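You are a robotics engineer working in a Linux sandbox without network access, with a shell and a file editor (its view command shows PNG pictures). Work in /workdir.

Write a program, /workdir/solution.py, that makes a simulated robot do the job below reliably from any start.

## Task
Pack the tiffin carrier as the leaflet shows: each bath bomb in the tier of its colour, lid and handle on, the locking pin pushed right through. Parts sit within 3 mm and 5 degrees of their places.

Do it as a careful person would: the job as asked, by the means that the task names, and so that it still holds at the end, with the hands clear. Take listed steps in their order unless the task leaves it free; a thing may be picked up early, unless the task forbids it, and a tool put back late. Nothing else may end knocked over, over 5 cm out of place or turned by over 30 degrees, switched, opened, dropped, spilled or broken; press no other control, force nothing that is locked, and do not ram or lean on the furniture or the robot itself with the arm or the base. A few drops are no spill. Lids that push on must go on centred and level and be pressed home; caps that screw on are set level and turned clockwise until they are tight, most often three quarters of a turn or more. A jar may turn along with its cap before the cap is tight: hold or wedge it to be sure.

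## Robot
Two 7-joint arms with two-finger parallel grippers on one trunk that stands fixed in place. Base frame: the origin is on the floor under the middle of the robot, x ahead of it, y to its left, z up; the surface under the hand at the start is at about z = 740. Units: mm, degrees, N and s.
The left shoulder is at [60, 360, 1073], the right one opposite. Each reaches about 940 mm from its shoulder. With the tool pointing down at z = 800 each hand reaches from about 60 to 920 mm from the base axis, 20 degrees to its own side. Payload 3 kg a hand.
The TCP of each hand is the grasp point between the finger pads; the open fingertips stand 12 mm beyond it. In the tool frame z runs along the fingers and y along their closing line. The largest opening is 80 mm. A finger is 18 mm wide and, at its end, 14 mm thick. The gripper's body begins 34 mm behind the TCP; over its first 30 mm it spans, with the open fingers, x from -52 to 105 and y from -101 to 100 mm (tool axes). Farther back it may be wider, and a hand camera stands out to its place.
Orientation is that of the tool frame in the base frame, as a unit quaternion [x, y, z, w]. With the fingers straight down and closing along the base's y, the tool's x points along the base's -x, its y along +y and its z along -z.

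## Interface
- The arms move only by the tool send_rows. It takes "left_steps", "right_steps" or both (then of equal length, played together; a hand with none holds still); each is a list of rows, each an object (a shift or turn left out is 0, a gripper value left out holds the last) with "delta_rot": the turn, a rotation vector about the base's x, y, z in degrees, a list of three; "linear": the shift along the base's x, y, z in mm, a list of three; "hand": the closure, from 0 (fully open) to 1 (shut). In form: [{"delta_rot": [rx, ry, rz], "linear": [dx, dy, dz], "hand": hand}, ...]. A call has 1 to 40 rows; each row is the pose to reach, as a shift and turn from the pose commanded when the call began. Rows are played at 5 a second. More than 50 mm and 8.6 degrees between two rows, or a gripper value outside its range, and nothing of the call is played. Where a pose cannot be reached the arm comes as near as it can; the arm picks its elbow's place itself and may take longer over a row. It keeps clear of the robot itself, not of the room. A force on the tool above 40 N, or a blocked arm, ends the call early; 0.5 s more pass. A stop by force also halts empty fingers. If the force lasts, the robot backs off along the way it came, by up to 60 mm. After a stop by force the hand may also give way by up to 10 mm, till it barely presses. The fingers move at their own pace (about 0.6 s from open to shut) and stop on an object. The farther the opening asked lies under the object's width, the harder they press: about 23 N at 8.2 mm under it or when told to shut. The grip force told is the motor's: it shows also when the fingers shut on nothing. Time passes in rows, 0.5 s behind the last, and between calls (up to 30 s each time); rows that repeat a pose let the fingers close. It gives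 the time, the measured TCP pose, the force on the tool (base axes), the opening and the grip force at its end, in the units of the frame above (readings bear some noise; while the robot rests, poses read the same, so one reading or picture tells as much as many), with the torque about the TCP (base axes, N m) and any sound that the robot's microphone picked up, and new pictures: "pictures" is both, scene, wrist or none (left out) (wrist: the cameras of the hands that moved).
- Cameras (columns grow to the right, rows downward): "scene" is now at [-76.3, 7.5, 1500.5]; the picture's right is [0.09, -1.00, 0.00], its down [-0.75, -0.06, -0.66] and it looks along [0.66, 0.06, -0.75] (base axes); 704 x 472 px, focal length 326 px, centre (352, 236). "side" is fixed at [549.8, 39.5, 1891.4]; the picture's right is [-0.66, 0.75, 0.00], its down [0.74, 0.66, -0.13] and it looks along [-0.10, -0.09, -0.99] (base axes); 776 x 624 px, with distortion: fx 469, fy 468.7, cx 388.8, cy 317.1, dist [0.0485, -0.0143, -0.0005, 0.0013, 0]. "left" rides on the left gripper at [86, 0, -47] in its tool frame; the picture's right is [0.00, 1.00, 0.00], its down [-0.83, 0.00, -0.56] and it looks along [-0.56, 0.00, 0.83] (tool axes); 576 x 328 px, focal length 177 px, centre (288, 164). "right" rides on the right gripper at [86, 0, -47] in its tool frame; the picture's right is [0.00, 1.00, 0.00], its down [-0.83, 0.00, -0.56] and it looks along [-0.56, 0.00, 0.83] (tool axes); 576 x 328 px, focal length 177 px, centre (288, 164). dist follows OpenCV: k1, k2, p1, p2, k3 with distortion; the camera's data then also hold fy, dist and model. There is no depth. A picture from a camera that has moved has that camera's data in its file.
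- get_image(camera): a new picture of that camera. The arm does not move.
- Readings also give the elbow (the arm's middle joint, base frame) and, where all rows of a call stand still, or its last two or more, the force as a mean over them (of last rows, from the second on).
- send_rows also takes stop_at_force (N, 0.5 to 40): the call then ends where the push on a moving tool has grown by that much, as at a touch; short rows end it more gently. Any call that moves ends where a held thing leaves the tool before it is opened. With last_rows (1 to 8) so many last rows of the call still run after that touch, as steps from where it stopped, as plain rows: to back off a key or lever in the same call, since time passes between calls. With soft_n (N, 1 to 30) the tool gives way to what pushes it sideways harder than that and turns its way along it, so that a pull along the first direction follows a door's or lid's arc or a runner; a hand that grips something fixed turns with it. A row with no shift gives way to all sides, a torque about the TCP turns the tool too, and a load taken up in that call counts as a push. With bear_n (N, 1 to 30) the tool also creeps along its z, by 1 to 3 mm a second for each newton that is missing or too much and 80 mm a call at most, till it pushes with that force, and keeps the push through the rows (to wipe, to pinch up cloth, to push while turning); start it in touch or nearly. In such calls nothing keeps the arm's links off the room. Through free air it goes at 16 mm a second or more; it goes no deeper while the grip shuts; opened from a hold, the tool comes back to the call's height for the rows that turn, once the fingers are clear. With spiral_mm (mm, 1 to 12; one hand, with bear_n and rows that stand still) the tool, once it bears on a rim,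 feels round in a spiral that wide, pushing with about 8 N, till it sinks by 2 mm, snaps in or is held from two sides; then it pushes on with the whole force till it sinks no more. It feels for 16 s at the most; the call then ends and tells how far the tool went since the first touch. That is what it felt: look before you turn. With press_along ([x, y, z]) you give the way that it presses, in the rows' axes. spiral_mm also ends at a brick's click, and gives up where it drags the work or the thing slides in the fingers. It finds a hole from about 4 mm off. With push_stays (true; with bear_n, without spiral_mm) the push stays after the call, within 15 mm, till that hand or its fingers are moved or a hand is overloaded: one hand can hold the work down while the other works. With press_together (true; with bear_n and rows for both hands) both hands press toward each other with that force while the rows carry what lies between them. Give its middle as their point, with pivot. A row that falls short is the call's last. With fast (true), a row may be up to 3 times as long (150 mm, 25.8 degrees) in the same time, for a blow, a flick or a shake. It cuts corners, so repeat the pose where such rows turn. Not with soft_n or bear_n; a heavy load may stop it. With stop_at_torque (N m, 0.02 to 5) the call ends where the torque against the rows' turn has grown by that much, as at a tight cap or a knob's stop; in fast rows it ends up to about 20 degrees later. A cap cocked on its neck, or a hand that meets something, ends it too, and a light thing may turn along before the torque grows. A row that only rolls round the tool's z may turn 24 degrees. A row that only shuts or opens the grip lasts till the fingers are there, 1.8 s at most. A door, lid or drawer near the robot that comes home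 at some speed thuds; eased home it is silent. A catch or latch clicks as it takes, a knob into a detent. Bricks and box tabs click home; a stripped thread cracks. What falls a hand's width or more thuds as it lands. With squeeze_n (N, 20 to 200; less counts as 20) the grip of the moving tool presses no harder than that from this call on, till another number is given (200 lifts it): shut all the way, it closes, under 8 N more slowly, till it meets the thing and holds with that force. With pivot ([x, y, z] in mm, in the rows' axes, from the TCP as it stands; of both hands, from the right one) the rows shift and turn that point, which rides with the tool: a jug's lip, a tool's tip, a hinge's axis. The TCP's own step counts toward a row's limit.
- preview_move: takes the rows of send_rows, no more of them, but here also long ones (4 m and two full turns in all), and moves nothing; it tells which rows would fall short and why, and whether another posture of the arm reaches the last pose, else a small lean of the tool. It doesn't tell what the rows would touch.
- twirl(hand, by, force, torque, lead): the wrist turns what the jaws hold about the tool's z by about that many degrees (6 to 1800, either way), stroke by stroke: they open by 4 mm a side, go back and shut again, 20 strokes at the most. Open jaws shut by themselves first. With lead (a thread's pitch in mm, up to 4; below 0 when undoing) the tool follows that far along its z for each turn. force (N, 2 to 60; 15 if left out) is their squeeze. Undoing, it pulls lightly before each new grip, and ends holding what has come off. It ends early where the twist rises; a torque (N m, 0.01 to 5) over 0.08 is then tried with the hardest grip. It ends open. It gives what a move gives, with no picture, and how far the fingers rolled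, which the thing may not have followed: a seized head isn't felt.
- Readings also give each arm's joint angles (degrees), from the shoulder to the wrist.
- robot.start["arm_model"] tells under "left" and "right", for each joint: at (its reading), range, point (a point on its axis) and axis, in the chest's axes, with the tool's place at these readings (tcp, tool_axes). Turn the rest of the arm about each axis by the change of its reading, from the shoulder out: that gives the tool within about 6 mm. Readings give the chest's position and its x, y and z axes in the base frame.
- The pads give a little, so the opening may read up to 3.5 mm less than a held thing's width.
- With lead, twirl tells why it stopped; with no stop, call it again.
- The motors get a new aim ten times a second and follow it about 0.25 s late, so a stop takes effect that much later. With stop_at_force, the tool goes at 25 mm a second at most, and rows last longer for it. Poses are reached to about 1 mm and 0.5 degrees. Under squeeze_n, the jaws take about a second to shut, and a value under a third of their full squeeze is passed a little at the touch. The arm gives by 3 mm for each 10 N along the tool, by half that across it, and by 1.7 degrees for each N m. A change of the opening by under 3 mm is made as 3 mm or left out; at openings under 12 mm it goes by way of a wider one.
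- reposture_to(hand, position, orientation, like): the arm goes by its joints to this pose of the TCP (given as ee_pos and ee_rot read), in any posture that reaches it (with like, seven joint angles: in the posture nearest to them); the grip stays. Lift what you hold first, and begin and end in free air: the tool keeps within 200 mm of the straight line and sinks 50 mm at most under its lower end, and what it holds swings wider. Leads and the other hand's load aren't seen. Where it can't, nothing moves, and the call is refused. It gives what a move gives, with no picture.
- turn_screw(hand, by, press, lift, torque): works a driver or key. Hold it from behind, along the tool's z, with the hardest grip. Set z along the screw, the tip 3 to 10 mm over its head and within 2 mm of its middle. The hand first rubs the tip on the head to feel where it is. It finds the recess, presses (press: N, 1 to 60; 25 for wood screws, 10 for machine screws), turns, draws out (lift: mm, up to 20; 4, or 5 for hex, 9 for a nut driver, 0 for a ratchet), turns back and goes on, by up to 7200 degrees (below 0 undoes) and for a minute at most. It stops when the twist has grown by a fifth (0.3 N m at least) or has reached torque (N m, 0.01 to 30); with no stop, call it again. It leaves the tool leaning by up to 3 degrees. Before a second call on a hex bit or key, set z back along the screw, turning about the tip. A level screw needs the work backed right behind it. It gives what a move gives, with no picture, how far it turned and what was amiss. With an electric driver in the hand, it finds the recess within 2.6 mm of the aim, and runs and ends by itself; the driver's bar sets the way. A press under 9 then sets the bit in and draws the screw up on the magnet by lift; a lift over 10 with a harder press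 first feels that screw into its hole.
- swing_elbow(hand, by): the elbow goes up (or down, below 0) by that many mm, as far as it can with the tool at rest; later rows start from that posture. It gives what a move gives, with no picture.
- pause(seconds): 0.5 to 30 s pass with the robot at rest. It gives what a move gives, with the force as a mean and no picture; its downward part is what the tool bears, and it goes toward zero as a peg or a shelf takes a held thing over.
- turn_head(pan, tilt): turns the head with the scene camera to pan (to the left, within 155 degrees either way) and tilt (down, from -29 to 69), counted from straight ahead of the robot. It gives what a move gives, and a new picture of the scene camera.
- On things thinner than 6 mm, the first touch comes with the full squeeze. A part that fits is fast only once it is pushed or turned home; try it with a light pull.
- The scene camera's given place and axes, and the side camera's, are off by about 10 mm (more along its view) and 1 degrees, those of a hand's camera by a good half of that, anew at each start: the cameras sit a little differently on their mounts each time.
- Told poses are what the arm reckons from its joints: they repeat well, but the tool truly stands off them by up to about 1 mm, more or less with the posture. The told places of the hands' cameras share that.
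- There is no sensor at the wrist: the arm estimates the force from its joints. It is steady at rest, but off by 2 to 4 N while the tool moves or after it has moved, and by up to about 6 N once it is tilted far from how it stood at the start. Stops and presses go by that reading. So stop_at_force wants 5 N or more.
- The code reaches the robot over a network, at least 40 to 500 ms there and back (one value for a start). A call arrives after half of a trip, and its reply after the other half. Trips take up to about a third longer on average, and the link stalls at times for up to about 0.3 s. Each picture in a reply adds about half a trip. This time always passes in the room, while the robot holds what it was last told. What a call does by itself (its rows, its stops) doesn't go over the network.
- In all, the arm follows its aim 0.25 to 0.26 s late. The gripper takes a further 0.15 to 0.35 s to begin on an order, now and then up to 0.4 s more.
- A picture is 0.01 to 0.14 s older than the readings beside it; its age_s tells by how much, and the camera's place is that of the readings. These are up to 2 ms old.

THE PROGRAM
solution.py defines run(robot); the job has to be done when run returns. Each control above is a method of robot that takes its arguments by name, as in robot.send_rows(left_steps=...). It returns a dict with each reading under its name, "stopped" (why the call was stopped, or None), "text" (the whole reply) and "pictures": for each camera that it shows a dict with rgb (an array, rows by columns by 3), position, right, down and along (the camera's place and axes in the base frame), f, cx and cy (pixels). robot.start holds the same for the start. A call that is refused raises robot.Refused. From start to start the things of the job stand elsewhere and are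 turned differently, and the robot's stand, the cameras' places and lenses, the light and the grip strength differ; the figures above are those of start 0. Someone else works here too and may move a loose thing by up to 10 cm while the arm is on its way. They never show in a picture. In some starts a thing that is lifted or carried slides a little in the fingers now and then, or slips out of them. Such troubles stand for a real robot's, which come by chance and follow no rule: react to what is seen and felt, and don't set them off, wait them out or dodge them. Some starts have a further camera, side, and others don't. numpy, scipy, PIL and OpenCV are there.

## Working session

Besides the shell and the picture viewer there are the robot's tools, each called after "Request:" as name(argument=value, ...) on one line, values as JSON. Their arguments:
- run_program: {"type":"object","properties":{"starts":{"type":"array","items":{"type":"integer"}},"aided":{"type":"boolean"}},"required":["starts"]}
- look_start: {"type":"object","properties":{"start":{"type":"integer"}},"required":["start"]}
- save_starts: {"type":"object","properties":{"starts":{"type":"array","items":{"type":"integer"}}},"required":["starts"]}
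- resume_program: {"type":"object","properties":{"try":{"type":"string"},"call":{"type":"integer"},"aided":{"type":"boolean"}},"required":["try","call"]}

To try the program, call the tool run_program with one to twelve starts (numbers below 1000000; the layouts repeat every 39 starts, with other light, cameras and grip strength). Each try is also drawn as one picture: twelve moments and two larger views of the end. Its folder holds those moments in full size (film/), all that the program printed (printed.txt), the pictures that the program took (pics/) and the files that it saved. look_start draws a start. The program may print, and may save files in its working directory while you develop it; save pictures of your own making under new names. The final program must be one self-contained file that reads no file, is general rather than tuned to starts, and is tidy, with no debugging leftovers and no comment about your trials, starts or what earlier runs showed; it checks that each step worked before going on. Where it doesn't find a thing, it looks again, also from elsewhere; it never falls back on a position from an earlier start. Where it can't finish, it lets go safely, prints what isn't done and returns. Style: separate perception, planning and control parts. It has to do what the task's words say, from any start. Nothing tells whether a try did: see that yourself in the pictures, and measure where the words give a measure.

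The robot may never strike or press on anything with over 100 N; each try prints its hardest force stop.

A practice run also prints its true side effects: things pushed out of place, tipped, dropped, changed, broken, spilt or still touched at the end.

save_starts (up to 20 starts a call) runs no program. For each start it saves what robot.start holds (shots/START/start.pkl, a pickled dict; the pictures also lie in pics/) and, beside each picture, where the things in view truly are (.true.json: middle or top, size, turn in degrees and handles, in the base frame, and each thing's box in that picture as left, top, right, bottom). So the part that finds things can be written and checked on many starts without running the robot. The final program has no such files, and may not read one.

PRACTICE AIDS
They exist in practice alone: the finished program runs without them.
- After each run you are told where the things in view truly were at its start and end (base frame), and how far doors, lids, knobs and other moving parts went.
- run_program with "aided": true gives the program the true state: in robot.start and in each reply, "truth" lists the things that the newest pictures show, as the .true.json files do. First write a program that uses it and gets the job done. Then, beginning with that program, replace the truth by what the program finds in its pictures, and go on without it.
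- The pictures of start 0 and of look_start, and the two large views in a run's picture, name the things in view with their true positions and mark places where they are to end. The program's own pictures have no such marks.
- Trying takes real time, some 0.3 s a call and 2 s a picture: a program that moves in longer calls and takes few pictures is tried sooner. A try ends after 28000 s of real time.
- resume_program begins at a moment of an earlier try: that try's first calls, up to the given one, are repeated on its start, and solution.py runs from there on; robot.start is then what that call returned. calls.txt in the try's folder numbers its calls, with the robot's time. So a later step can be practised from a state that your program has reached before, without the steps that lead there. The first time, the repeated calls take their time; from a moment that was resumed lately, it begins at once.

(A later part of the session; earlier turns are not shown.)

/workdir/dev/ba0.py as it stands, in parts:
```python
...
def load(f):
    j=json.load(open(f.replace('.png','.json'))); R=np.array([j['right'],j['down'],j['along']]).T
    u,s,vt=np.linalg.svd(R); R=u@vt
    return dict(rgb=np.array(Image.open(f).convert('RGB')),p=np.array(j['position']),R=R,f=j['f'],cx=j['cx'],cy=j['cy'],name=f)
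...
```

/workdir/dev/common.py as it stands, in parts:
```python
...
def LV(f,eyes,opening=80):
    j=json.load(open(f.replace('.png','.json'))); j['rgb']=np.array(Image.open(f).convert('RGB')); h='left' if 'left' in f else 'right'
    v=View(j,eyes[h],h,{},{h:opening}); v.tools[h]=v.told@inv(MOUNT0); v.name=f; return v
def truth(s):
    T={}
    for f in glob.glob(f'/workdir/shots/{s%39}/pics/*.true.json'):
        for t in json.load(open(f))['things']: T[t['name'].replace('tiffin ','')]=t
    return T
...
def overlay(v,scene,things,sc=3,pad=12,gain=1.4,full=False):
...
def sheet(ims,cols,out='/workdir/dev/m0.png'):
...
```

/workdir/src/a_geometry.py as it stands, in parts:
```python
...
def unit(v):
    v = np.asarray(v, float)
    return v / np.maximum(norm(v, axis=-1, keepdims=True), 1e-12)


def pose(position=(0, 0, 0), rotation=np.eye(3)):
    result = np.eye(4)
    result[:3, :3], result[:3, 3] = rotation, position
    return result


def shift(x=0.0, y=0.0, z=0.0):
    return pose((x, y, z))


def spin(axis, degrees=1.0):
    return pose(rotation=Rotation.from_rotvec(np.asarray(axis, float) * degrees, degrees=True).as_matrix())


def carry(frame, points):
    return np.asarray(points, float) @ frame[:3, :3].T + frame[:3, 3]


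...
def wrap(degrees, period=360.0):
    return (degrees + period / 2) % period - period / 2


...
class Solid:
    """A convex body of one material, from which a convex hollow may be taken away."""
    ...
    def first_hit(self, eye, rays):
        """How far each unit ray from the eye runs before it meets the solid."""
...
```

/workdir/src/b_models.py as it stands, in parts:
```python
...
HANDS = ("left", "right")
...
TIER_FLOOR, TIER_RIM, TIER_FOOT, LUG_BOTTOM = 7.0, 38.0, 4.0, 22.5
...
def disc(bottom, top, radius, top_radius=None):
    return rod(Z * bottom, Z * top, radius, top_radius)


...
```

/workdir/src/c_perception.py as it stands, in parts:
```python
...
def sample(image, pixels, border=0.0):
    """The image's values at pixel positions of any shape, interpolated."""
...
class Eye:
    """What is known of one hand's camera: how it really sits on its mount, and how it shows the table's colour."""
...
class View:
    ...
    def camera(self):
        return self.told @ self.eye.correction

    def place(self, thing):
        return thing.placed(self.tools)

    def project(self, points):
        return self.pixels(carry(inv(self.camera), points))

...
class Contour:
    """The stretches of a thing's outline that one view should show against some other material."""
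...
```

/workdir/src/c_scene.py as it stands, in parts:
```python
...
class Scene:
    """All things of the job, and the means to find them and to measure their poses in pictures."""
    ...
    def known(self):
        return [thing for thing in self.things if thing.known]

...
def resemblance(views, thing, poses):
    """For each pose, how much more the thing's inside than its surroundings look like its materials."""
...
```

```bash
cd /workdir && cat src/d_kinematics.py src/e_planning.py src/f_control.py
```

```text
# ======================================================================================
# Planning
# ======================================================================================

class Kinematics:
    """One arm's geometry. Of the postures that reach a pose it takes the one with the least twist in the arm."""

    TWISTS = np.array([0, 0, 2, 0, 1, 0]) * 1e-3

    def __init__(self, model, chest):
        self.readings, self.ranges = np.array(model["at"]), np.array(model["range"])
        self.points, self.axes = carry(chest, model["point"]), unit(model["axis"]) @ chest[:3, :3].T
        self.tool = chest @ pose(model["tcp"], Rotation.from_matrix(np.transpose(model["tool_axes"])).as_matrix())
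        # Short of the stops, of a stretched elbow and of a flipped wrist. Close to its shoulder the arm gains
        # a little beyond the elbow's stop by swinging the elbow out.
        self.usable = np.clip(self.ranges + ((0, 0), (0, 0), (0, 0), (0, 5), (0, 0), (10, 0), (10, -10)),
                              np.array([-130, -80, -70, 38, -100, -90, -360])[:, None],
                              np.array([130, 85, 70, 180, 100, 150, 360])[:, None])

    def forward(self, joints):
        """For each row of joint angles: the tool's pose, and each joint's place and axis."""
        turn, offset = np.tile(np.eye(3), (len(joints), 1, 1)), np.zeros((len(joints), 3))
        points, axes = [], []
        for point, axis, change in zip(self.points, self.axes, (joints - self.readings).T):
            points.append(turn @ point + offset)
            axes.append(turn @ axis)
            turn = turn @ Rotation.from_rotvec(np.outer(change, axis), degrees=True).as_matrix()
            offset = points[-1] - turn @ point
        frames = np.tile(np.eye(4), (len(joints), 1, 1))
        frames[:, :3, :3], frames[:, :3, 3] = turn, offset
        return frames @ self.tool, np.stack(points, 1), np.stack(axes, 1)

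    def solve(self, targets):
        """The joint angles for each tool pose, and the strain: 0 at ease, rising near a limit, infinite beyond."""
        targets = np.array(targets)
        joints = np.tile([0.0, 15, 0, 105, 0, 60, 0], (len(targets), 1))
        joints[:, 0] = bearing((targets[:, :3, 3] - self.points[0]).T) * self.axes[0, 2]
        for _ in range(20):
            tools, points, axes = self.forward(joints)
            error = np.hstack([targets[:, :3, 3] - tools[:, :3, 3], 200 * (targets[:, :3, 2] - tools[:, :3, 2])])
            slopes = np.radians(np.dstack([np.cross(axes, tools[:, None, :3, 3] - points),
                                           200 * np.cross(axes, tools[:, None, :3, 2])]))[:, :6]
            stiffness = slopes @ slopes.transpose(0, 2, 1) + np.diag(self.TWISTS + 1e-3)
            step = np.linalg.solve(stiffness, slopes @ error[..., None] - (self.TWISTS * joints[:, :6])[..., None])[..., 0]
            joints[:, :6] += step / np.maximum(1, np.abs(step).max(1, keepdims=True) / 20)
        have, want = tools[:, :3, 0], targets[:, :3, 0]
        roll = np.degrees(np.arctan2((np.cross(have, want) * axes[:, 6]).sum(1), (have * want).sum(1)))
        joints[:, 6] = wrap(roll - self.ranges[6].mean()) + self.ranges[6].mean()
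        margins = np.minimum(joints - self.usable[:, 0], self.usable[:, 1] - joints)
        strain = np.clip(1 - margins / (30, 25, 40, 22, 50, 20, 35), 0, 1) ** 2 @ (4, 4, 4, 12, 4, 4, 4)
        return joints, np.where((norm(error, axis=1) < 1) & (margins > 0).all(1), strain, np.inf)

    def spheres(self, joints):
        """Balls around the links, as centres and radii. The first ones cover the column and the upper arm."""
        tools, points, _ = self.forward(np.atleast_2d(joints))
        shoulder, elbow, wrist = points[:, 0], points[:, 3], points[:, 4]
        centres = [shoulder - Z * drop for drop in (280, 190, 100)]
        centres += [shoulder + (elbow - shoulder) * t for t in (0, 0.33, 0.66, 1)]
        centres += [elbow + (wrist - elbow) * t for t in (0.2, 0.4, 0.6, 0.8, 1)]
        hand = [(0, 0, -255, 55), (0, 0, -195, 55), (0, 0, -130, 55), (0, -65, -130, 42), (0, 0, -65, 55),
                (0, 72, -65, 46), (0, -72, -65, 46), (88, 0, -66, 30), (0, 28, -10, 34), (0, -28, -10, 34)]
        centres += [tools[:, :3] @ (*ball[:3], 1) for ball in hand]
        return np.stack(centres, 1), np.array([85] * 7 + [72] * 5 + [ball[3] for ball in hand])


def leg(start, end, step=35.0, winding=0):
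    """Poses along the straight way. It turns about the vertical the short way round, or with winding the long way."""
    *_, z, w = Rotation.from_matrix(end[:3, :3] @ start[:3, :3].T).as_quat()
    yaw = wrap(np.degrees(2 * np.arctan2(z, w)))
    yaw -= 360 * winding * np.sign(yaw)
    lean, way = difference(spin(Z, -yaw) @ end, start)[3:], end[:3, 3] - start[:3, 3]
    count = int(max(norm(way) / step, (abs(yaw) + norm(lean)) / 8)) + 1
    return [pose(start[:3, 3] + way * t, (spin(Z, yaw * t) @ spin(lean, t) @ start)[:3, :3])
            for t in np.arange(1, count + 1) / count]


def parking(hand):
    return from_above((400, 430 if hand == "left" else -430, 1330))


def other(hand):
    return HANDS[hand == "left"]


def backed_off(tool, distance=55):
    return tool @ shift(z=-distance)


class Room:
    """A snapshot of all that one arm has to keep clear of."""

    def __init__(self, kinematics, points, other_arm):
        self.kinematics, self.points = kinematics, points
        (self.other_centres,), self.other_radii = other_arm
        self.tall_points = points[points[:, 2] > TABLE + 60][::3]
        self.ratings = {}

    def gap(self, solids, frames, enough=30.0, least=-np.inf):
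        """The smallest distance to the table or a thing, up to enough. It ends early once that falls under least."""
        corners, result = np.vstack([solid.corners for solid in solids]), enough
        for frame in frames:
            outline = carry(frame, corners)
            result = min(result, outline[:, 2].min() - TABLE)
            near = ((self.points > outline.min(0) - enough) & (self.points < outline.max(0) + enough)).all(1)
            local = carry(inv(frame), self.points[near])
            for solid in solids:
                close = local[norm(local - solid.centre, axis=1) < solid.radius + result]
                result = solid.distance(close).min(initial=result)
            if result < least:
                break
        return result

    def link_gap(self, joints):
        """The smallest distance of the links to the other arm and to tall things, and of the hand to its column."""
        centres, radii = self.kinematics.spheres(joints)
        to_other = norm(centres[:, 4:, None] - self.other_centres, axis=-1) - radii[4:, None] - self.other_radii
        to_column = norm(centres[:, 12:, None] - centres[:, None, :4], axis=-1) - radii[12:, None] - radii[:4]
        to_things = norm(centres[:, 9:12, None] - self.tall_points, axis=-1) - radii[9:12, None]
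        return min(to_other.min(), to_column.min(), to_things.min(initial=np.inf))

    def crowding(self, tool, joints, opening):
        """A cost for how little room the hand and the arm have at a pose; infinite if they touch anything."""
        key = (tool.round(2) + 0.0).tobytes(), opening
        if key not in self.ratings:
            gaps = np.array([self.gap(fingers(opening), [tool]), self.gap(PALM, [tool]) - 3, self.link_gap(joints) - 5])
            self.ratings[key] = np.inf if gaps.min() <= 0 else np.clip(1 - gaps / (8, 20, 30), 0, 1) ** 2 @ (3, 5, 3)
        return self.ratings[key]

    def best(self, options):
        """Rates options of (handicap, tool poses, openings). Gives the cheapest one's index and its cost."""
        joints, strains = self.kinematics.solve([tool for _, tools, _ in options for tool in tools])
        cuts = np.cumsum([len(tools) for _, tools, _ in options])[:-1]
        joints, strains = np.split(joints, cuts), np.split(strains, cuts)
        floors = [option[0] + strain.max() + strain.mean() + np.ptp(angles[:, 6]) / 180
                  for option, strain, angles in zip(options, strains, joints)]
        choice, cost = None, np.inf
        for index in np.argsort(floors):
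            if floors[index] >= cost:
                break
            worst = 0.0
            for tool, angles, opening in zip(options[index][1], joints[index], options[index][2]):
                worst = max(worst, self.crowding(tool, angles, opening))
                if floors[index] + worst >= cost:
                    break
            else:
                choice, cost = index, floors[index] + worst
        return choice, cost

    def passable(self, poses, solids, margin):
        joints, strain = self.kinematics.solve(poses)
        return (np.isfinite(strain).all() and np.abs(np.diff(joints, axis=0)).max(initial=0) < 40
                and self.link_gap(joints) > 0 and self.gap(solids, poses, margin + 1, margin) >= margin)

    def route(self, start, end, solids, margins=(30, 15, 5)):
        """Legs that lead straight up, across and straight down, as low as leaves a margin; None if there are none."""
        rises = sorted(itertools.product((0, 40, 90, 150, 220, 300), repeat=2), key=lambda pair: sum(pair) + max(pair))
        lowest = min(0.0, self.gap(solids, [start]) - 1, self.gap(solids, [end]) - 1)
        for margin, (up, down), winding in itertools.product(margins, rises, (0, 1)):
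            top_start, top_end = shift(z=up) @ start, shift(z=down) @ end
            across = leg(top_start, top_end, winding=winding)
            if not self.passable([top_start] + across, solids, margin):
                continue
            rise, sink = leg(start, top_start) if up else [], leg(top_end, end) if down else []
            if all(self.passable(poses, solids, lowest) for poses in (rise[1:], sink) if poses):
                return [poses for poses in (rise, across, sink) if poses]
        return None


class Planner:
    """Chooses grasps, ways, viewpoints and routes from the robot's readings and the scene as it is believed to be."""

    def __init__(self, rig, scene):
        self.rig, self.scene = rig, scene
        chest = pose(rig.reading["chest position"], np.transpose(rig.reading["chest axes"]))
        self.kinematics = {hand: Kinematics(rig.arm_model[hand], chest) for hand in HANDS}

    def posture(self, hand, tool):
        return self.kinematics[hand].solve([tool])[0][0]

    def room(self, hand, other_parked=False):
        tools, mate = self.rig.tools, other(hand)
        clouds = [carry(thing.placed(tools), thing.cloud) for thing in self.scene.known() if thing.holder != hand]
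        joints = self.posture(mate, parking(mate)) if other_parked else self.rig.joints(mate)
        return Room(self.kinematics[hand], np.vstack([np.zeros((0, 3))] + clouds), self.kinematics[mate].spheres(joints))

    def route(self, hand, end):
        tool = self.rig.tools[hand]
        solids = hand_solids(self.rig.openings[hand])
        for thing in self.scene.known():
            if thing.parent == hand:
                solids = solids + [Solid("load", carry(thing.pose, thing.corners))]
        return self.room(hand).route(tool, end, solids)

    @staticmethod
    def placing(stops, grip, grasp):
        """The tool's poses and openings that take a part, held so, along its stops and let go of it."""
        tools = [stop @ grip for stop in stops]
        return tools + [tools[-1], backed_off(tools[-1])], [round(grasp.width)] * len(tools) + [grasp.release] * 2

    def choose_grasp(self, thing, ways, barred=()):
        """The hand and the grasp with which the thing is best taken along one of the ways, and the cost of that."""
        placed, results = thing.placed(self.rig.tools), []
        for hand in HANDS:
            room, options, grasps = self.room(hand, other_parked=True), [], []
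            for grasp in thing.grasps:
                tool = placed @ grasp.tool
                taking = [backed_off(tool), tool, shift(z=LIFT) @ tool]
                if tool[2, 2] < -0.4 and room.best([(0, taking, [grasp.opening] * 3)])[0] is not None:
                    for way in ways:
                        tools, openings = self.placing(way, grasp.tool, grasp)
                        handicap = grasp.cost + 5 * sum(tried is grasp for tried in barred)
                        options.append((handicap, taking + tools, [grasp.opening] * 3 + openings))
                        grasps.append(grasp)
            index, cost = room.best(options) if options else (None, np.inf)
            results.append((hand, None if index is None else grasps[index], cost))
        return min(results, key=lambda result: result[2])

    def choose_way(self, thing, grasp, ways):
        """The index of the best way for a thing as it now sits in the hand, or None."""
        hand, now = thing.parent, self.rig.tools[thing.parent]
        options = [(norm(difference(way[0] @ inv(thing.pose), now)[3:]) / 180, *self.placing(way, inv(thing.pose), grasp))
                   for way in ways]
        return self.room(hand, other_parked=True).best(options)[0]


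LIFT = 35

# ======================================================================================
# Control
# ======================================================================================

class Trouble(Exception):
    """A step didn't go as planned."""


class Rig:
    """The robot's arms, grippers and hand cameras."""

    def __init__(self, robot):
        self.robot, self.reading, self.arm_model = robot, robot.start, robot.start["arm_model"]
        self.aims = self.tools  # the commanded poses, from which rows are counted
        self.eyes = {hand: Eye() for hand in HANDS}

    @property
    def tools(self):
        return {hand: pose(self.reading[f"{hand}_ee_pos"], Rotation.from_quat(self.reading[f"{hand}_ee_rot"]).as_matrix())
                for hand in HANDS}

    @property
    def openings(self):
        return {hand: self.reading[f"{hand}_grip_width"] for hand in HANDS}

    def joints(self, hand):
        return np.array(self.reading[f"{hand}_joint angles"])

    def miss(self, hand, target):
        """How far the tool is from a pose, in mm and in degrees."""
        return norm(difference(target, self.tools[hand]).reshape(2, 3), axis=1)

    def view(self, hand):
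        picture = self.robot.get_image(camera=hand)["pictures"][hand]
        return View(picture, self.eyes[hand], hand, self.tools, self.openings)

    def follow(self, hand, poses, **options):
        """Plays the poses. Gives False if the move was stopped."""
        for first in range(0, len(poses), 20):
            chunk = poses[first:first + 20]
            steps = [difference(target, self.aims[hand]) for target in chunk + chunk[-1:]]
            rows = [{"linear": step[:3].tolist(), "delta_rot": step[3:].tolist()} for step in steps]
            self.reading = self.robot.send_rows(**{f"{hand}_steps": rows}, **options)
            if self.reading["stopped"]:
                self.aims[hand] = self.tools[hand]
                return False
            self.aims[hand] = chunk[-1]
        return True

    def slide(self, hand, target, guard=None):
        """Goes straight to a pose; with a guard slowly, and no farther than to a touch of that force."""
        options = {} if guard is None else {"stop_at_force": guard}
        step = 20 if guard is None else max(5, self.miss(hand, target)[0] / 19)
        return self.follow(hand, leg(self.aims[hand], target, step), **options)

    def trim(self, hand, target, tolerance=(1.0, 0.3)):
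        """In free air, takes out what is left between the tool and a pose close by."""
        for _ in range(3):
            if (self.miss(hand, target) <= tolerance).all():
                break
            self.aims[hand] = self.tools[hand]
            self.slide(hand, target)

    def travel(self, hand, legs):
        for poses in legs:
            if not self.follow(hand, poses):
                raise Trouble(f"the {hand} arm was stopped on its way: {self.reading['stopped']}")
            if (self.miss(hand, poses[-1]) > (8, 3)).any():
                raise Trouble(f"the {hand} arm fell short")
        self.trim(hand, legs[-1][-1])

    def grip(self, hand, opening):
        """Drives the fingers to an opening, or against what is between them. Gives the opening reached."""
        self.reading = self.robot.send_rows(**{f"{hand}_steps": [{"hand": 1 - opening / 80}] * 3})
        return self.openings[hand]

    def reposture(self, hand, joints):
        """Brings the arm into the posture nearest to these joint angles, and the tool back to where it is."""
        tool = self.tools[hand]
        try:
            self.reading = self.robot.reposture_to(hand=hand, position=tool[:3, 3].tolist(), like=joints.tolist(),
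                                                   orientation=Rotation.from_matrix(tool[:3, :3]).as_quat().tolist())
        except self.robot.Refused:
            return
        self.aims[hand] = self.tools[hand]
```

```bash
cd /workdir && cat dev/common.py dev/t_find.py dev/e7.py dev/mont.py
```

```text
import sys,glob,json,pickle,time,os,re
os.environ.setdefault('OMP_NUM_THREADS','1'); os.environ.setdefault('OPENBLAS_NUM_THREADS','1')
for f in sorted(glob.glob('/workdir/src/[a-f]_*.py')): exec(compile(open(f).read(),f,'exec'))
from PIL import Image, ImageDraw
cv2.setNumThreads(1)
np.set_printoptions(suppress=True,linewidth=200,precision=2)
MOUNT0=pose((85.8,0,-47.7),np.array([[0,1,0],[-0.8263,0,-0.5632],[-0.5632,0,0.8263]]).T)
def LV(f,eyes,opening=80):
    j=json.load(open(f.replace('.png','.json'))); j['rgb']=np.array(Image.open(f).convert('RGB')); h='left' if 'left' in f else 'right'
    v=View(j,eyes[h],h,{},{h:opening}); v.tools[h]=v.told@inv(MOUNT0); v.name=f; return v
def truth(s):
    T={}
    for f in glob.glob(f'/workdir/shots/{s%39}/pics/*.true.json'):
        for t in json.load(open(f))['things']: T[t['name'].replace('tiffin ','')]=t
    return T
def summary(thing,placed):
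    c=carry(placed,(thing.corners.min(0)+thing.corners.max(0))/2); return c,bearing(placed[:,0]),angle_between(placed[:3,2],Z)
def overlay(v,scene,things,sc=3,pad=12,gain=1.4,full=False):
    cs=[Contour(v,t,scene.known()) for t in things if t.known]; cs=[c for c in cs if len(c)]
    im=cv2.resize(np.clip(v.rgb*gain,0,255).astype(np.uint8),None,fx=sc,fy=sc,interpolation=cv2.INTER_CUBIC); A=[]
    for c in cs:
        px=v.project(carry(v.place(c.thing),c.local)); o,w=c.measure(2); A.append(px)
        for p,oo,ww in zip(px,o,w): cv2.circle(im,tuple(((p+.5)*sc-.5).round().astype(int)),1,(0,255,255) if ww>.25 and abs(oo)<1.3 else (255,0,0),-1)
    if A and not full:
        A=np.vstack(A); a=np.maximum((A.min(0)-pad)*sc,0).astype(int); b=((A.max(0)+pad)*sc).astype(int); im=im[a[1]:b[1],a[0]:b[0]]
    return Image.fromarray(im).rotate(180)
def sheet(ims,cols,out='/workdir/dev/m0.png'):
    rows=[ims[i:i+cols] for i in range(0,len(ims),cols)]
    W=Image.new('RGB',(max(sum(i.width+4 for i in r) for r in rows),sum(max(i.height for i in r)+4 for r in rows))); y=0
    for r in rows:
        x=0
        for i in r: W.paste(i,(x,y)); x+=i.width+4
        y+=max(i.height for i in r)+4
    W.save(out)
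exec(open('/workdir/dev/common.py').read())
for s in map(int,sys.argv[1:]):
    eyes={h:Eye() for h in HANDS}; fs=sorted(f for f in glob.glob(f'runs/009_start{s}/pics/*.png') if re.search('left|right',f) and '/000_' not in f)
    V=[LV(f,eyes) for f in fs]; V=[v for v in V if v.told[2,3]<1200]; sc=Scene(); T=truth(s); t0=time.time(); sh={}
    first=sc.tiers+sc.bombs+[sc.lid]
    for t in first: sh[t]=sc.find(V,t)
    t1=time.time(); sc.fit(V,[t for t in first if t.known],(6,4,2.5,2),True); t2=time.time()
    for t in sc.things: sh[t]=sc.find(V,t)
    t3=time.time(); sc.fit(V,[t for t in sc.parts if t.known],(2,1.5),True)
    print('==',s,np.round([t1-t0,t2-t1,t3-t2,time.time()-t3]),*[difference(e.correction,np.eye(4)) for e in eyes.values()])
    o=[]
    for t in sc.things:
        if not t.known: o.append(f'{t} NONE'); continue
        c,yaw,tilt=summary(t,t.pose); tr=T.get(t.name)
        if tr is None: continue
        e=c-tr['centre']; ey=wrap(yaw-tr['yaw'],180) if t.symmetry else 0
        bad=norm(e)>(2.2 if t in sc.parts else 25) or abs(ey)>2
        o.append(f"{t.name[:1]+t.name.split()[-1][:3]} {sh[t]:.2f}/{sc.support(V,t)[0]:.2f}"+(f' **{e.round(1)} {ey:.0f} t{tilt:.0f}/{tr["tilt"]}' if bad else ''))
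    print('   ',' | '.join(o),flush=True)
    pickle.dump(({t.name:t.pose for t in sc.things},{h:e.correction for h,e in eyes.items()}),open(f'dev/found{s}.pkl','wb'))
class Scene:
    def known(self): return []
def run(robot):
    rig=Rig(robot); pl=Planner(rig,Scene())
    def go(h,T):
        r=pl.route(h,T); rig.travel(h,r); print(h,T[:3,3],len(r),rig.miss(h,T).round(2),rig.joints(h),pl.posture(h,T).round(0))
    for h in HANDS: go(h,parking(h))
    for h,s in zip(HANDS,(1,-1)):
        rig.view(h)
        for x,y,yaw in ((400,330,0),(520,400,-70),(620,200,-170),(540,80,-90),(440,40,10),(520,130,80)):
            go(h,from_above((x,s*y,1060),s*yaw)); rig.view(h)
        go(h,parking(h))
import sys
from PIL import Image, ImageDraw
# usage: mont.py out cols scale rot files...
out,cols,sc,rot=sys.argv[1],int(sys.argv[2]),float(sys.argv[3]),int(sys.argv[4])
ims=[]
for f in sys.argv[5:]:
    box=None
    if '@' in f: f,b=f.split('@'); box=tuple(int(x) for x in b.split(','))
    im=Image.open(f).convert('RGB')
    if box: im=im.crop(box)
    if rot: im=im.rotate(rot,expand=True)
    im=im.resize((int(im.width*sc),int(im.height*sc)),Image.BICUBIC)
    ImageDraw.Draw(im).text((2,2),'/'.join(f.split('/')[-3::2]),fill=(255,255,0)); ims.append(im)
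w=max(i.width for i in ims); h=max(i.height for i in ims)
W=Image.new('RGB',(w*cols,h*((len(ims)+cols-1)//cols)))
for k,i in enumerate(ims): W.paste(i,(w*(k%cols),h*(k//cols)))
W.save(out)
```

View /workdir/start0/pics/000_scene.png

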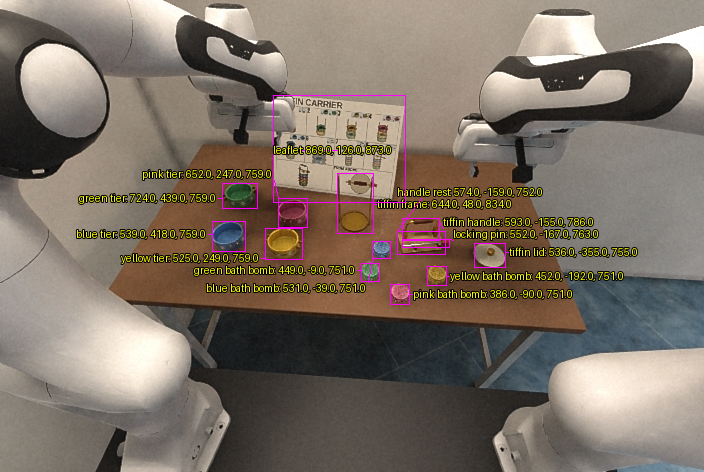

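```bash
cd /workdir && cat > dev/t_ov.py <<'E'
exec(open('/workdir/dev/common.py').read())
s=int(sys.argv[1]); names=sys.argv[2].split(',')
eyes={h:Eye() for h in HANDS}; fs=sorted(f for f in glob.glob(f'runs/009_start{s}/pics/*.png') if re.search('left|right',f) and '/000_' not in f)
V=[LV(f,eyes) for f in fs]; V=[v for v in V if v.told[2,3]<1200]; sc=Scene()
P,C=pickle.load(open(f'dev/found{s}.pkl','rb'))
for t in sc.things: t.pose=P[t.name]
for h in HANDS: eyes[h].correction=C[h]
ims=[]
for n in names:
    t=[t for t in sc.things if t.name==n][0]
    for v in V:
        if len(Contour(v,t,sc.known()))>20:
            ims.append(overlay(v,sc,[t],sc=4,pad=8))
sheet(ims,5)
E
python dev/t_ov.py 0 "pink tier,blue tier"; cat shots/0/pics/000_scene.true.json | head -c 3000
```

```text
{"time_s": 0.0, "things": [{"name": "tiffin frame", "centre": [644.0, 48.0, 834.0], "size": [99.0, 88.0, 188.0], "yaw": 86.0, "tilt": 0, "foot_top_z": [740.0, 928.0], "box": [337, 173, 373, 233]}, {"name": "green tier", "centre": [724.0, 439.0, 759.0], "size": [108.0, 88.0, 38.0], "yaw": -61.0, "tilt": 0, "foot_top_z": [740.0, 778.0], "box": [222, 183, 257, 208]}, {"name": "green bath bomb", "centre": [449.0, -9.0, 751.0], "size": [49.0, 49.0, 22.0], "yaw": -10.0, "tilt": 0, "foot_top_z": [740.0, 762.0], "box": [361, 263, 379, 281]}, {"name": "yellow tier", "centre": [525.0, 249.0, 759.0], "size": [108.0, 88.0, 38.0], "yaw": -100.0, "tilt": 0, "foot_top_z": [740.0, 778.0], "box": [265, 228, 302, 259]}, {"name": "yellow bath bomb", "centre": [452.0, -192.0, 751.0], "size": [49.0, 49.0, 22.0], "yaw": 158.0, "tilt": 0, "foot_top_z": [740.0, 762.0], "box": [427, 266, 446, 285]}, {"name": "pink tier", "centre": [652.0, 247.0, 759.0], "size": [108.0, 88.0, 38.0], "yaw": 175.0, "tilt": 0, "foot_top_z":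 [740.0, 778.0], "box": [278, 198, 307, 227]}, {"name": "pink bath bomb", "centre": [386.0, -90.0, 751.0], "size": [49.0, 49.0, 22.0], "yaw": -137.0, "tilt": 0, "foot_top_z": [740.0, 762.0], "box": [390, 284, 409, 304]}, {"name": "blue tier", "centre": [539.0, 418.0, 759.0], "size": [108.0, 88.0, 38.0], "yaw": -142.0, "tilt": 0, "foot_top_z": [740.0, 778.0], "box": [212, 221, 245, 251]}, {"name": "blue bath bomb", "centre": [531.0, -39.0, 751.0], "size": [49.0, 49.0, 22.0], "yaw": -112.0, "tilt": 0, "foot_top_z": [740.0, 762.0], "box": [372, 241, 390, 258]}, {"name": "tiffin lid", "centre": [536.0, -355.0, 755.0], "size": [88.0, 88.0, 30.0], "yaw": 97.0, "tilt": 0, "foot_top_z": [740.0, 770.0], "box": [474, 243, 505, 267]}, {"name": "tiffin handle", "centre": [593.0, -155.0, 786.0], "size": [106.0, 21.0, 76.0], "yaw": -79.0, "tilt": 0, "foot_top_z": [748.0, 824.0], "box": [402, 218, 439, 240]}, {"name": "locking pin", "centre": [552.0, -167.0, 763.0], "size": [139.0, 14.0, 14.0], "yaw": -79.0, "tilt": 0, "foot_top_z": [755.0, 770.0], "box": [402, 239, 449, 247]}, {"name": "handle rest", "centre": [574.0, -159.0, 752.0], "size": [130.0, 75.0, 24.0], "yaw": -79.0, "tilt": 0, "foot_top_z": [740.0, 764.0], "box": [397, 231, 445, 254]}, {"name": "leaflet", "centre": [869.0, 126.0, 873.0], "size": [420.0, 193.0, 265.0], "yaw": -97.0, "tilt": 0, "foot_top_z": [740.0, 1005.0], "box": [273, 95, 405, 202]}]}
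```

View /workdir/dev/m0.png

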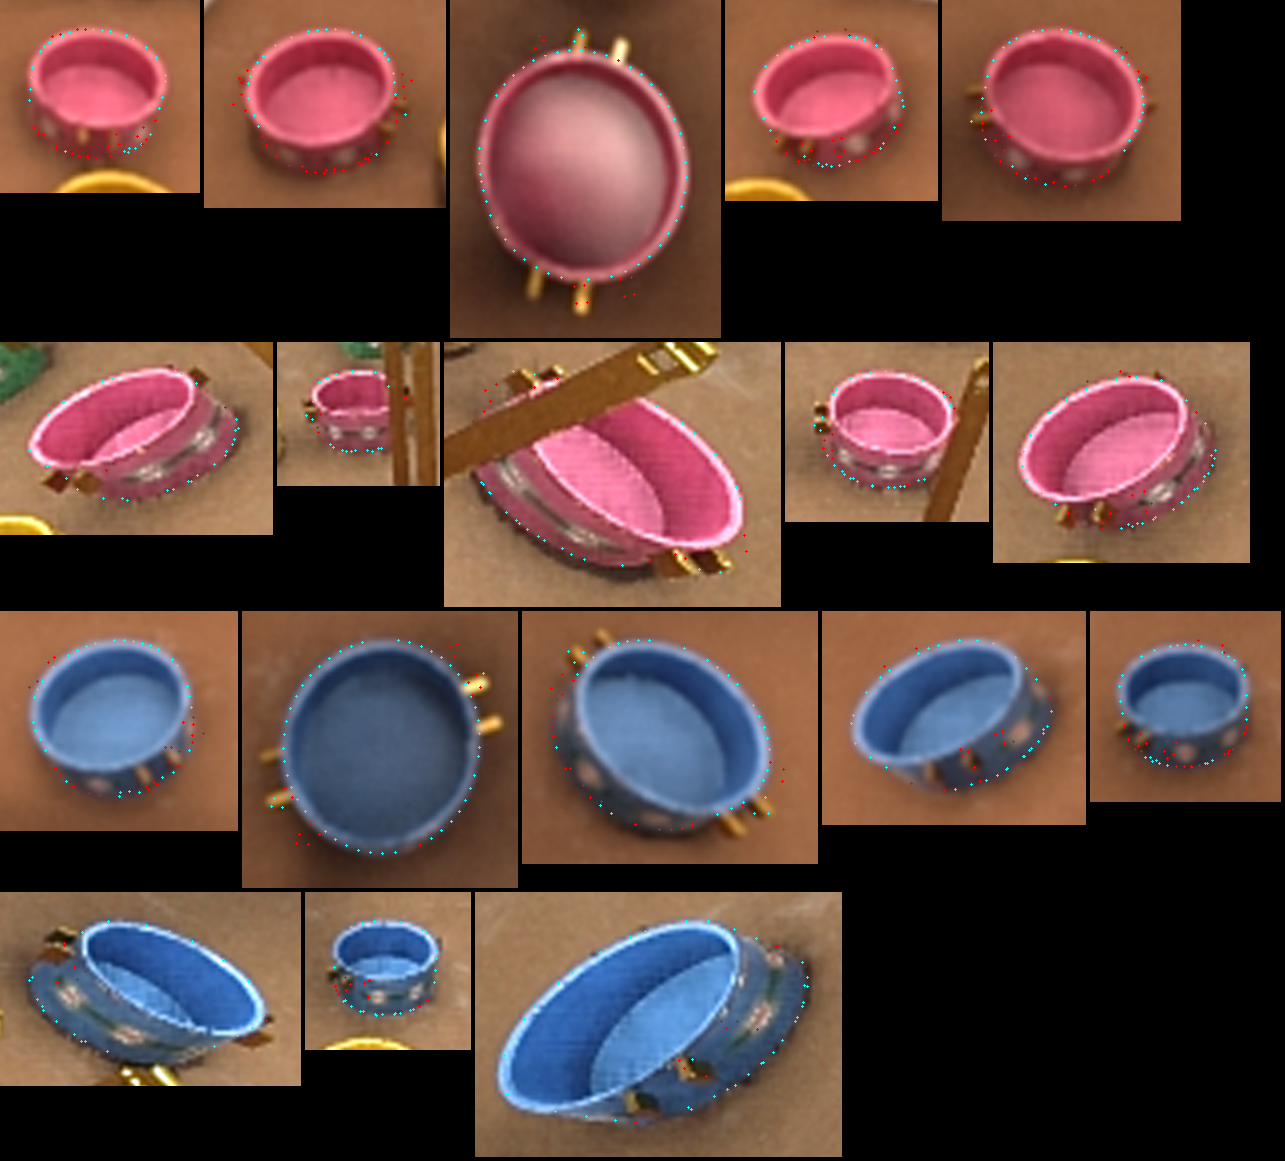

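```bash
cd /workdir && cat > dev/t_yaw.py <<'E'
exec(open('/workdir/dev/common.py').read())
for s in map(int,sys.argv[1:]):
    eyes={h:Eye() for h in HANDS}; fs=sorted(f for f in glob.glob(f'runs/009_start{s}/pics/*.png') if re.search('left|right',f) and '/000_' not in f)
    V=[LV(f,eyes) for f in fs]; V=[v for v in V if v.told[2,3]<1200]; sc=Scene(); T=truth(s)
    P,C=pickle.load(open(f'dev/found{s}.pkl','rb'))
    for t in sc.things: t.pose=P[t.name]
    for h in HANDS: eyes[h].correction=C[h]
    o=[]
    for t in sc.tiers:
        A=np.arange(0,180,2.); base=shift(*t.pose[:3,3])@spin(Z,T[t.name]['yaw'])
        r=resemblance(V,t,np.array([base@spin(Z,a) for a in A])); r-=np.median(r)
        b=A[r.argmax()]; far=np.abs(wrap(A-b,180))>12
        o.append(f'{t.name[:1]} {wrap(b,180):.0f} {r.max():.2f}/{r[far].max():.2f}')
    print(s,' | '.join(o),flush=True)
E
python dev/t_yaw.py 0 3 4 6 11 16 18 19 24 27 34 37
```

```text
0 g 0 0.66/0.39 | y 8 0.35/0.22 | p -2 0.41/0.30 | b -2 0.19/0.11
3 g 0 0.84/0.53 | y 0 0.71/0.40 | p 0 0.40/0.26 | b 2 0.17/0.15
4 g -2 1.01/0.71 | y -2 0.54/0.28 | p 0 0.45/0.38 | b 22 0.28/0.24
6 g -2 0.55/0.50 | y 0 0.34/0.24 | p 0 0.33/0.22 | b -66 0.18/0.12
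11 g 0 1.31/0.81 | y -2 0.48/0.28 | p 2 0.44/0.28 | b -2 0.25/0.14
16 g 2 1.03/0.67 | y -2 0.71/0.35 | p -22 0.21/0.20 | b -2 0.54/0.21
18 g 0 0.77/0.36 | y -2 0.57/0.30 | p -2 0.47/0.24 | b -2 0.29/0.25
19 g -2 1.04/0.38 | y -2 0.51/0.41 | p 0 0.69/0.52 | b -2 0.32/0.27
24 g 2 1.30/0.80 | y -2 0.65/0.30 | p 0 0.77/0.42 | b -2 0.38/0.23
27 g -2 1.04/0.78 | y -2 0.47/0.25 | p -2 0.31/0.23 | b 2 0.23/0.16
34 g 0 1.32/0.72 | y 2 0.34/0.18 | p 2 0.47/0.27 | b -22 0.37/0.35
37 g 0 1.21/0.73 | y 2 0.62/0.34 | p 2 0.21/0.20 | b -2 0.25/0.14
```

```bash
cd /workdir && cat > dev/t_yaw.py <<'E'
exec(open('/workdir/dev/common.py').read())
from scipy.ndimage import median_filter
BODY=Solid('x',disc(0,TIER_RIM+1,45.5))
def lugs(views,tier):
    angles=np.radians(np.arange(0,360,2)); total=np.zeros(180)
    ring=np.array([np.column_stack([r*np.cos(angles),r*np.sin(angles),np.full(180,z)]) for r in (48,50,52) for z in (28,32)])
    for view in views:
        frame=view.place(tier); eye=carry(inv(frame),view.camera[:3,3]); px=view.project(carry(frame,ring))
        clear=np.isinf(BODY.first_hit(eye,unit(ring.reshape(-1,3)-eye))).reshape(-1,180)*(sample(view.open_sight,px)>.99)
        logs=np.log(sample(view.rgb,px)+8)
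        odd=np.minimum(norm(logs-median_filter(logs,(1,21,1),mode='wrap'),axis=-1),0.5)*clear
        odd=odd.mean(0); odd-=clear.mean(0)*odd.sum()/max(clear.mean(0).sum(),1)
        total+=odd*min(1,200/norm(eye))**2
    total=total[:90]+total[90:]
    pair=(np.roll(total,5)+np.roll(total,6)+np.roll(total,-5)+np.roll(total,-6))/2-total*0.5
    return pair
for s in map(int,sys.argv[1:]):
    eyes={h:Eye() for h in HANDS}; fs=sorted(f for f in glob.glob(f'runs/009_start{s}/pics/*.png') if re.search('left|right',f) and '/000_' not in f)
    V=[LV(f,eyes) for f in fs]; V=[v for v in V if v.told[2,3]<1200]; sc=Scene(); T=truth(s)
    P,C=pickle.load(open(f'dev/found{s}.pkl','rb'))
    for t in sc.things: t.pose=P[t.name]
    for h in HANDS: eyes[h].correction=C[h]
    o=[]
    for t in sc.tiers:
        A=np.arange(0,180,2.); t.pose=shift(*t.pose[:3,3])@spin(Z,T[t.name]['yaw'])
        r=lugs(V,t)
        b=A[r.argmax()]; far=np.abs(wrap(A-b,180))>12
        o.append(f'{t.name[:1]} {wrap(b,180):.0f} {r.max():.2f}/{r[far].max():.2f}')
    print(s,' | '.join(o),flush=True)
E
python dev/t_yaw.py 0 3 4 6 11 16 18 19 24 27 34 37
```

```text
0 g -2 0.20/0.09 | y 0 0.53/0.23 | p -2 0.54/0.25 | b 0 0.55/0.24
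3 g 4 0.12/0.05 | y -2 0.49/0.20 | p -2 0.47/0.23 | b 2 0.53/0.23
4 g -4 0.16/0.07 | y 0 0.35/0.19 | p 4 0.41/0.17 | b 0 0.57/0.30
6 g 2 0.11/0.06 | y 0 0.52/0.24 | p 0 0.25/0.12 | b 2 0.21/0.12
11 g -2 0.32/0.17 | y 0 0.67/0.36 | p 0 1.36/0.56 | b 0 0.72/0.36
16 g 0 0.57/0.27 | y 0 1.00/0.51 | p 0 0.93/0.47 | b 0 0.91/0.40
18 g -2 0.40/0.17 | y 0 0.68/0.31 | p 0 0.80/0.34 | b 0 0.67/0.28
19 g 0 0.56/0.23 | y 0 0.41/0.23 | p -2 1.17/0.58 | b 0 0.43/0.24
24 g 0 0.36/0.21 | y 2 1.10/0.49 | p 0 1.49/0.71 | b -2 0.90/0.43
27 g 0 0.40/0.17 | y 0 0.46/0.24 | p 0 0.63/0.29 | b 0 0.55/0.24
34 g 0 0.60/0.30 | y 0 0.67/0.33 | p 0 1.20/0.57 | b 0 0.75/0.30
37 g 0 0.45/0.21 | y 0 0.50/0.21 | p -2 0.47/0.23 | b 0 0.55/0.25
```

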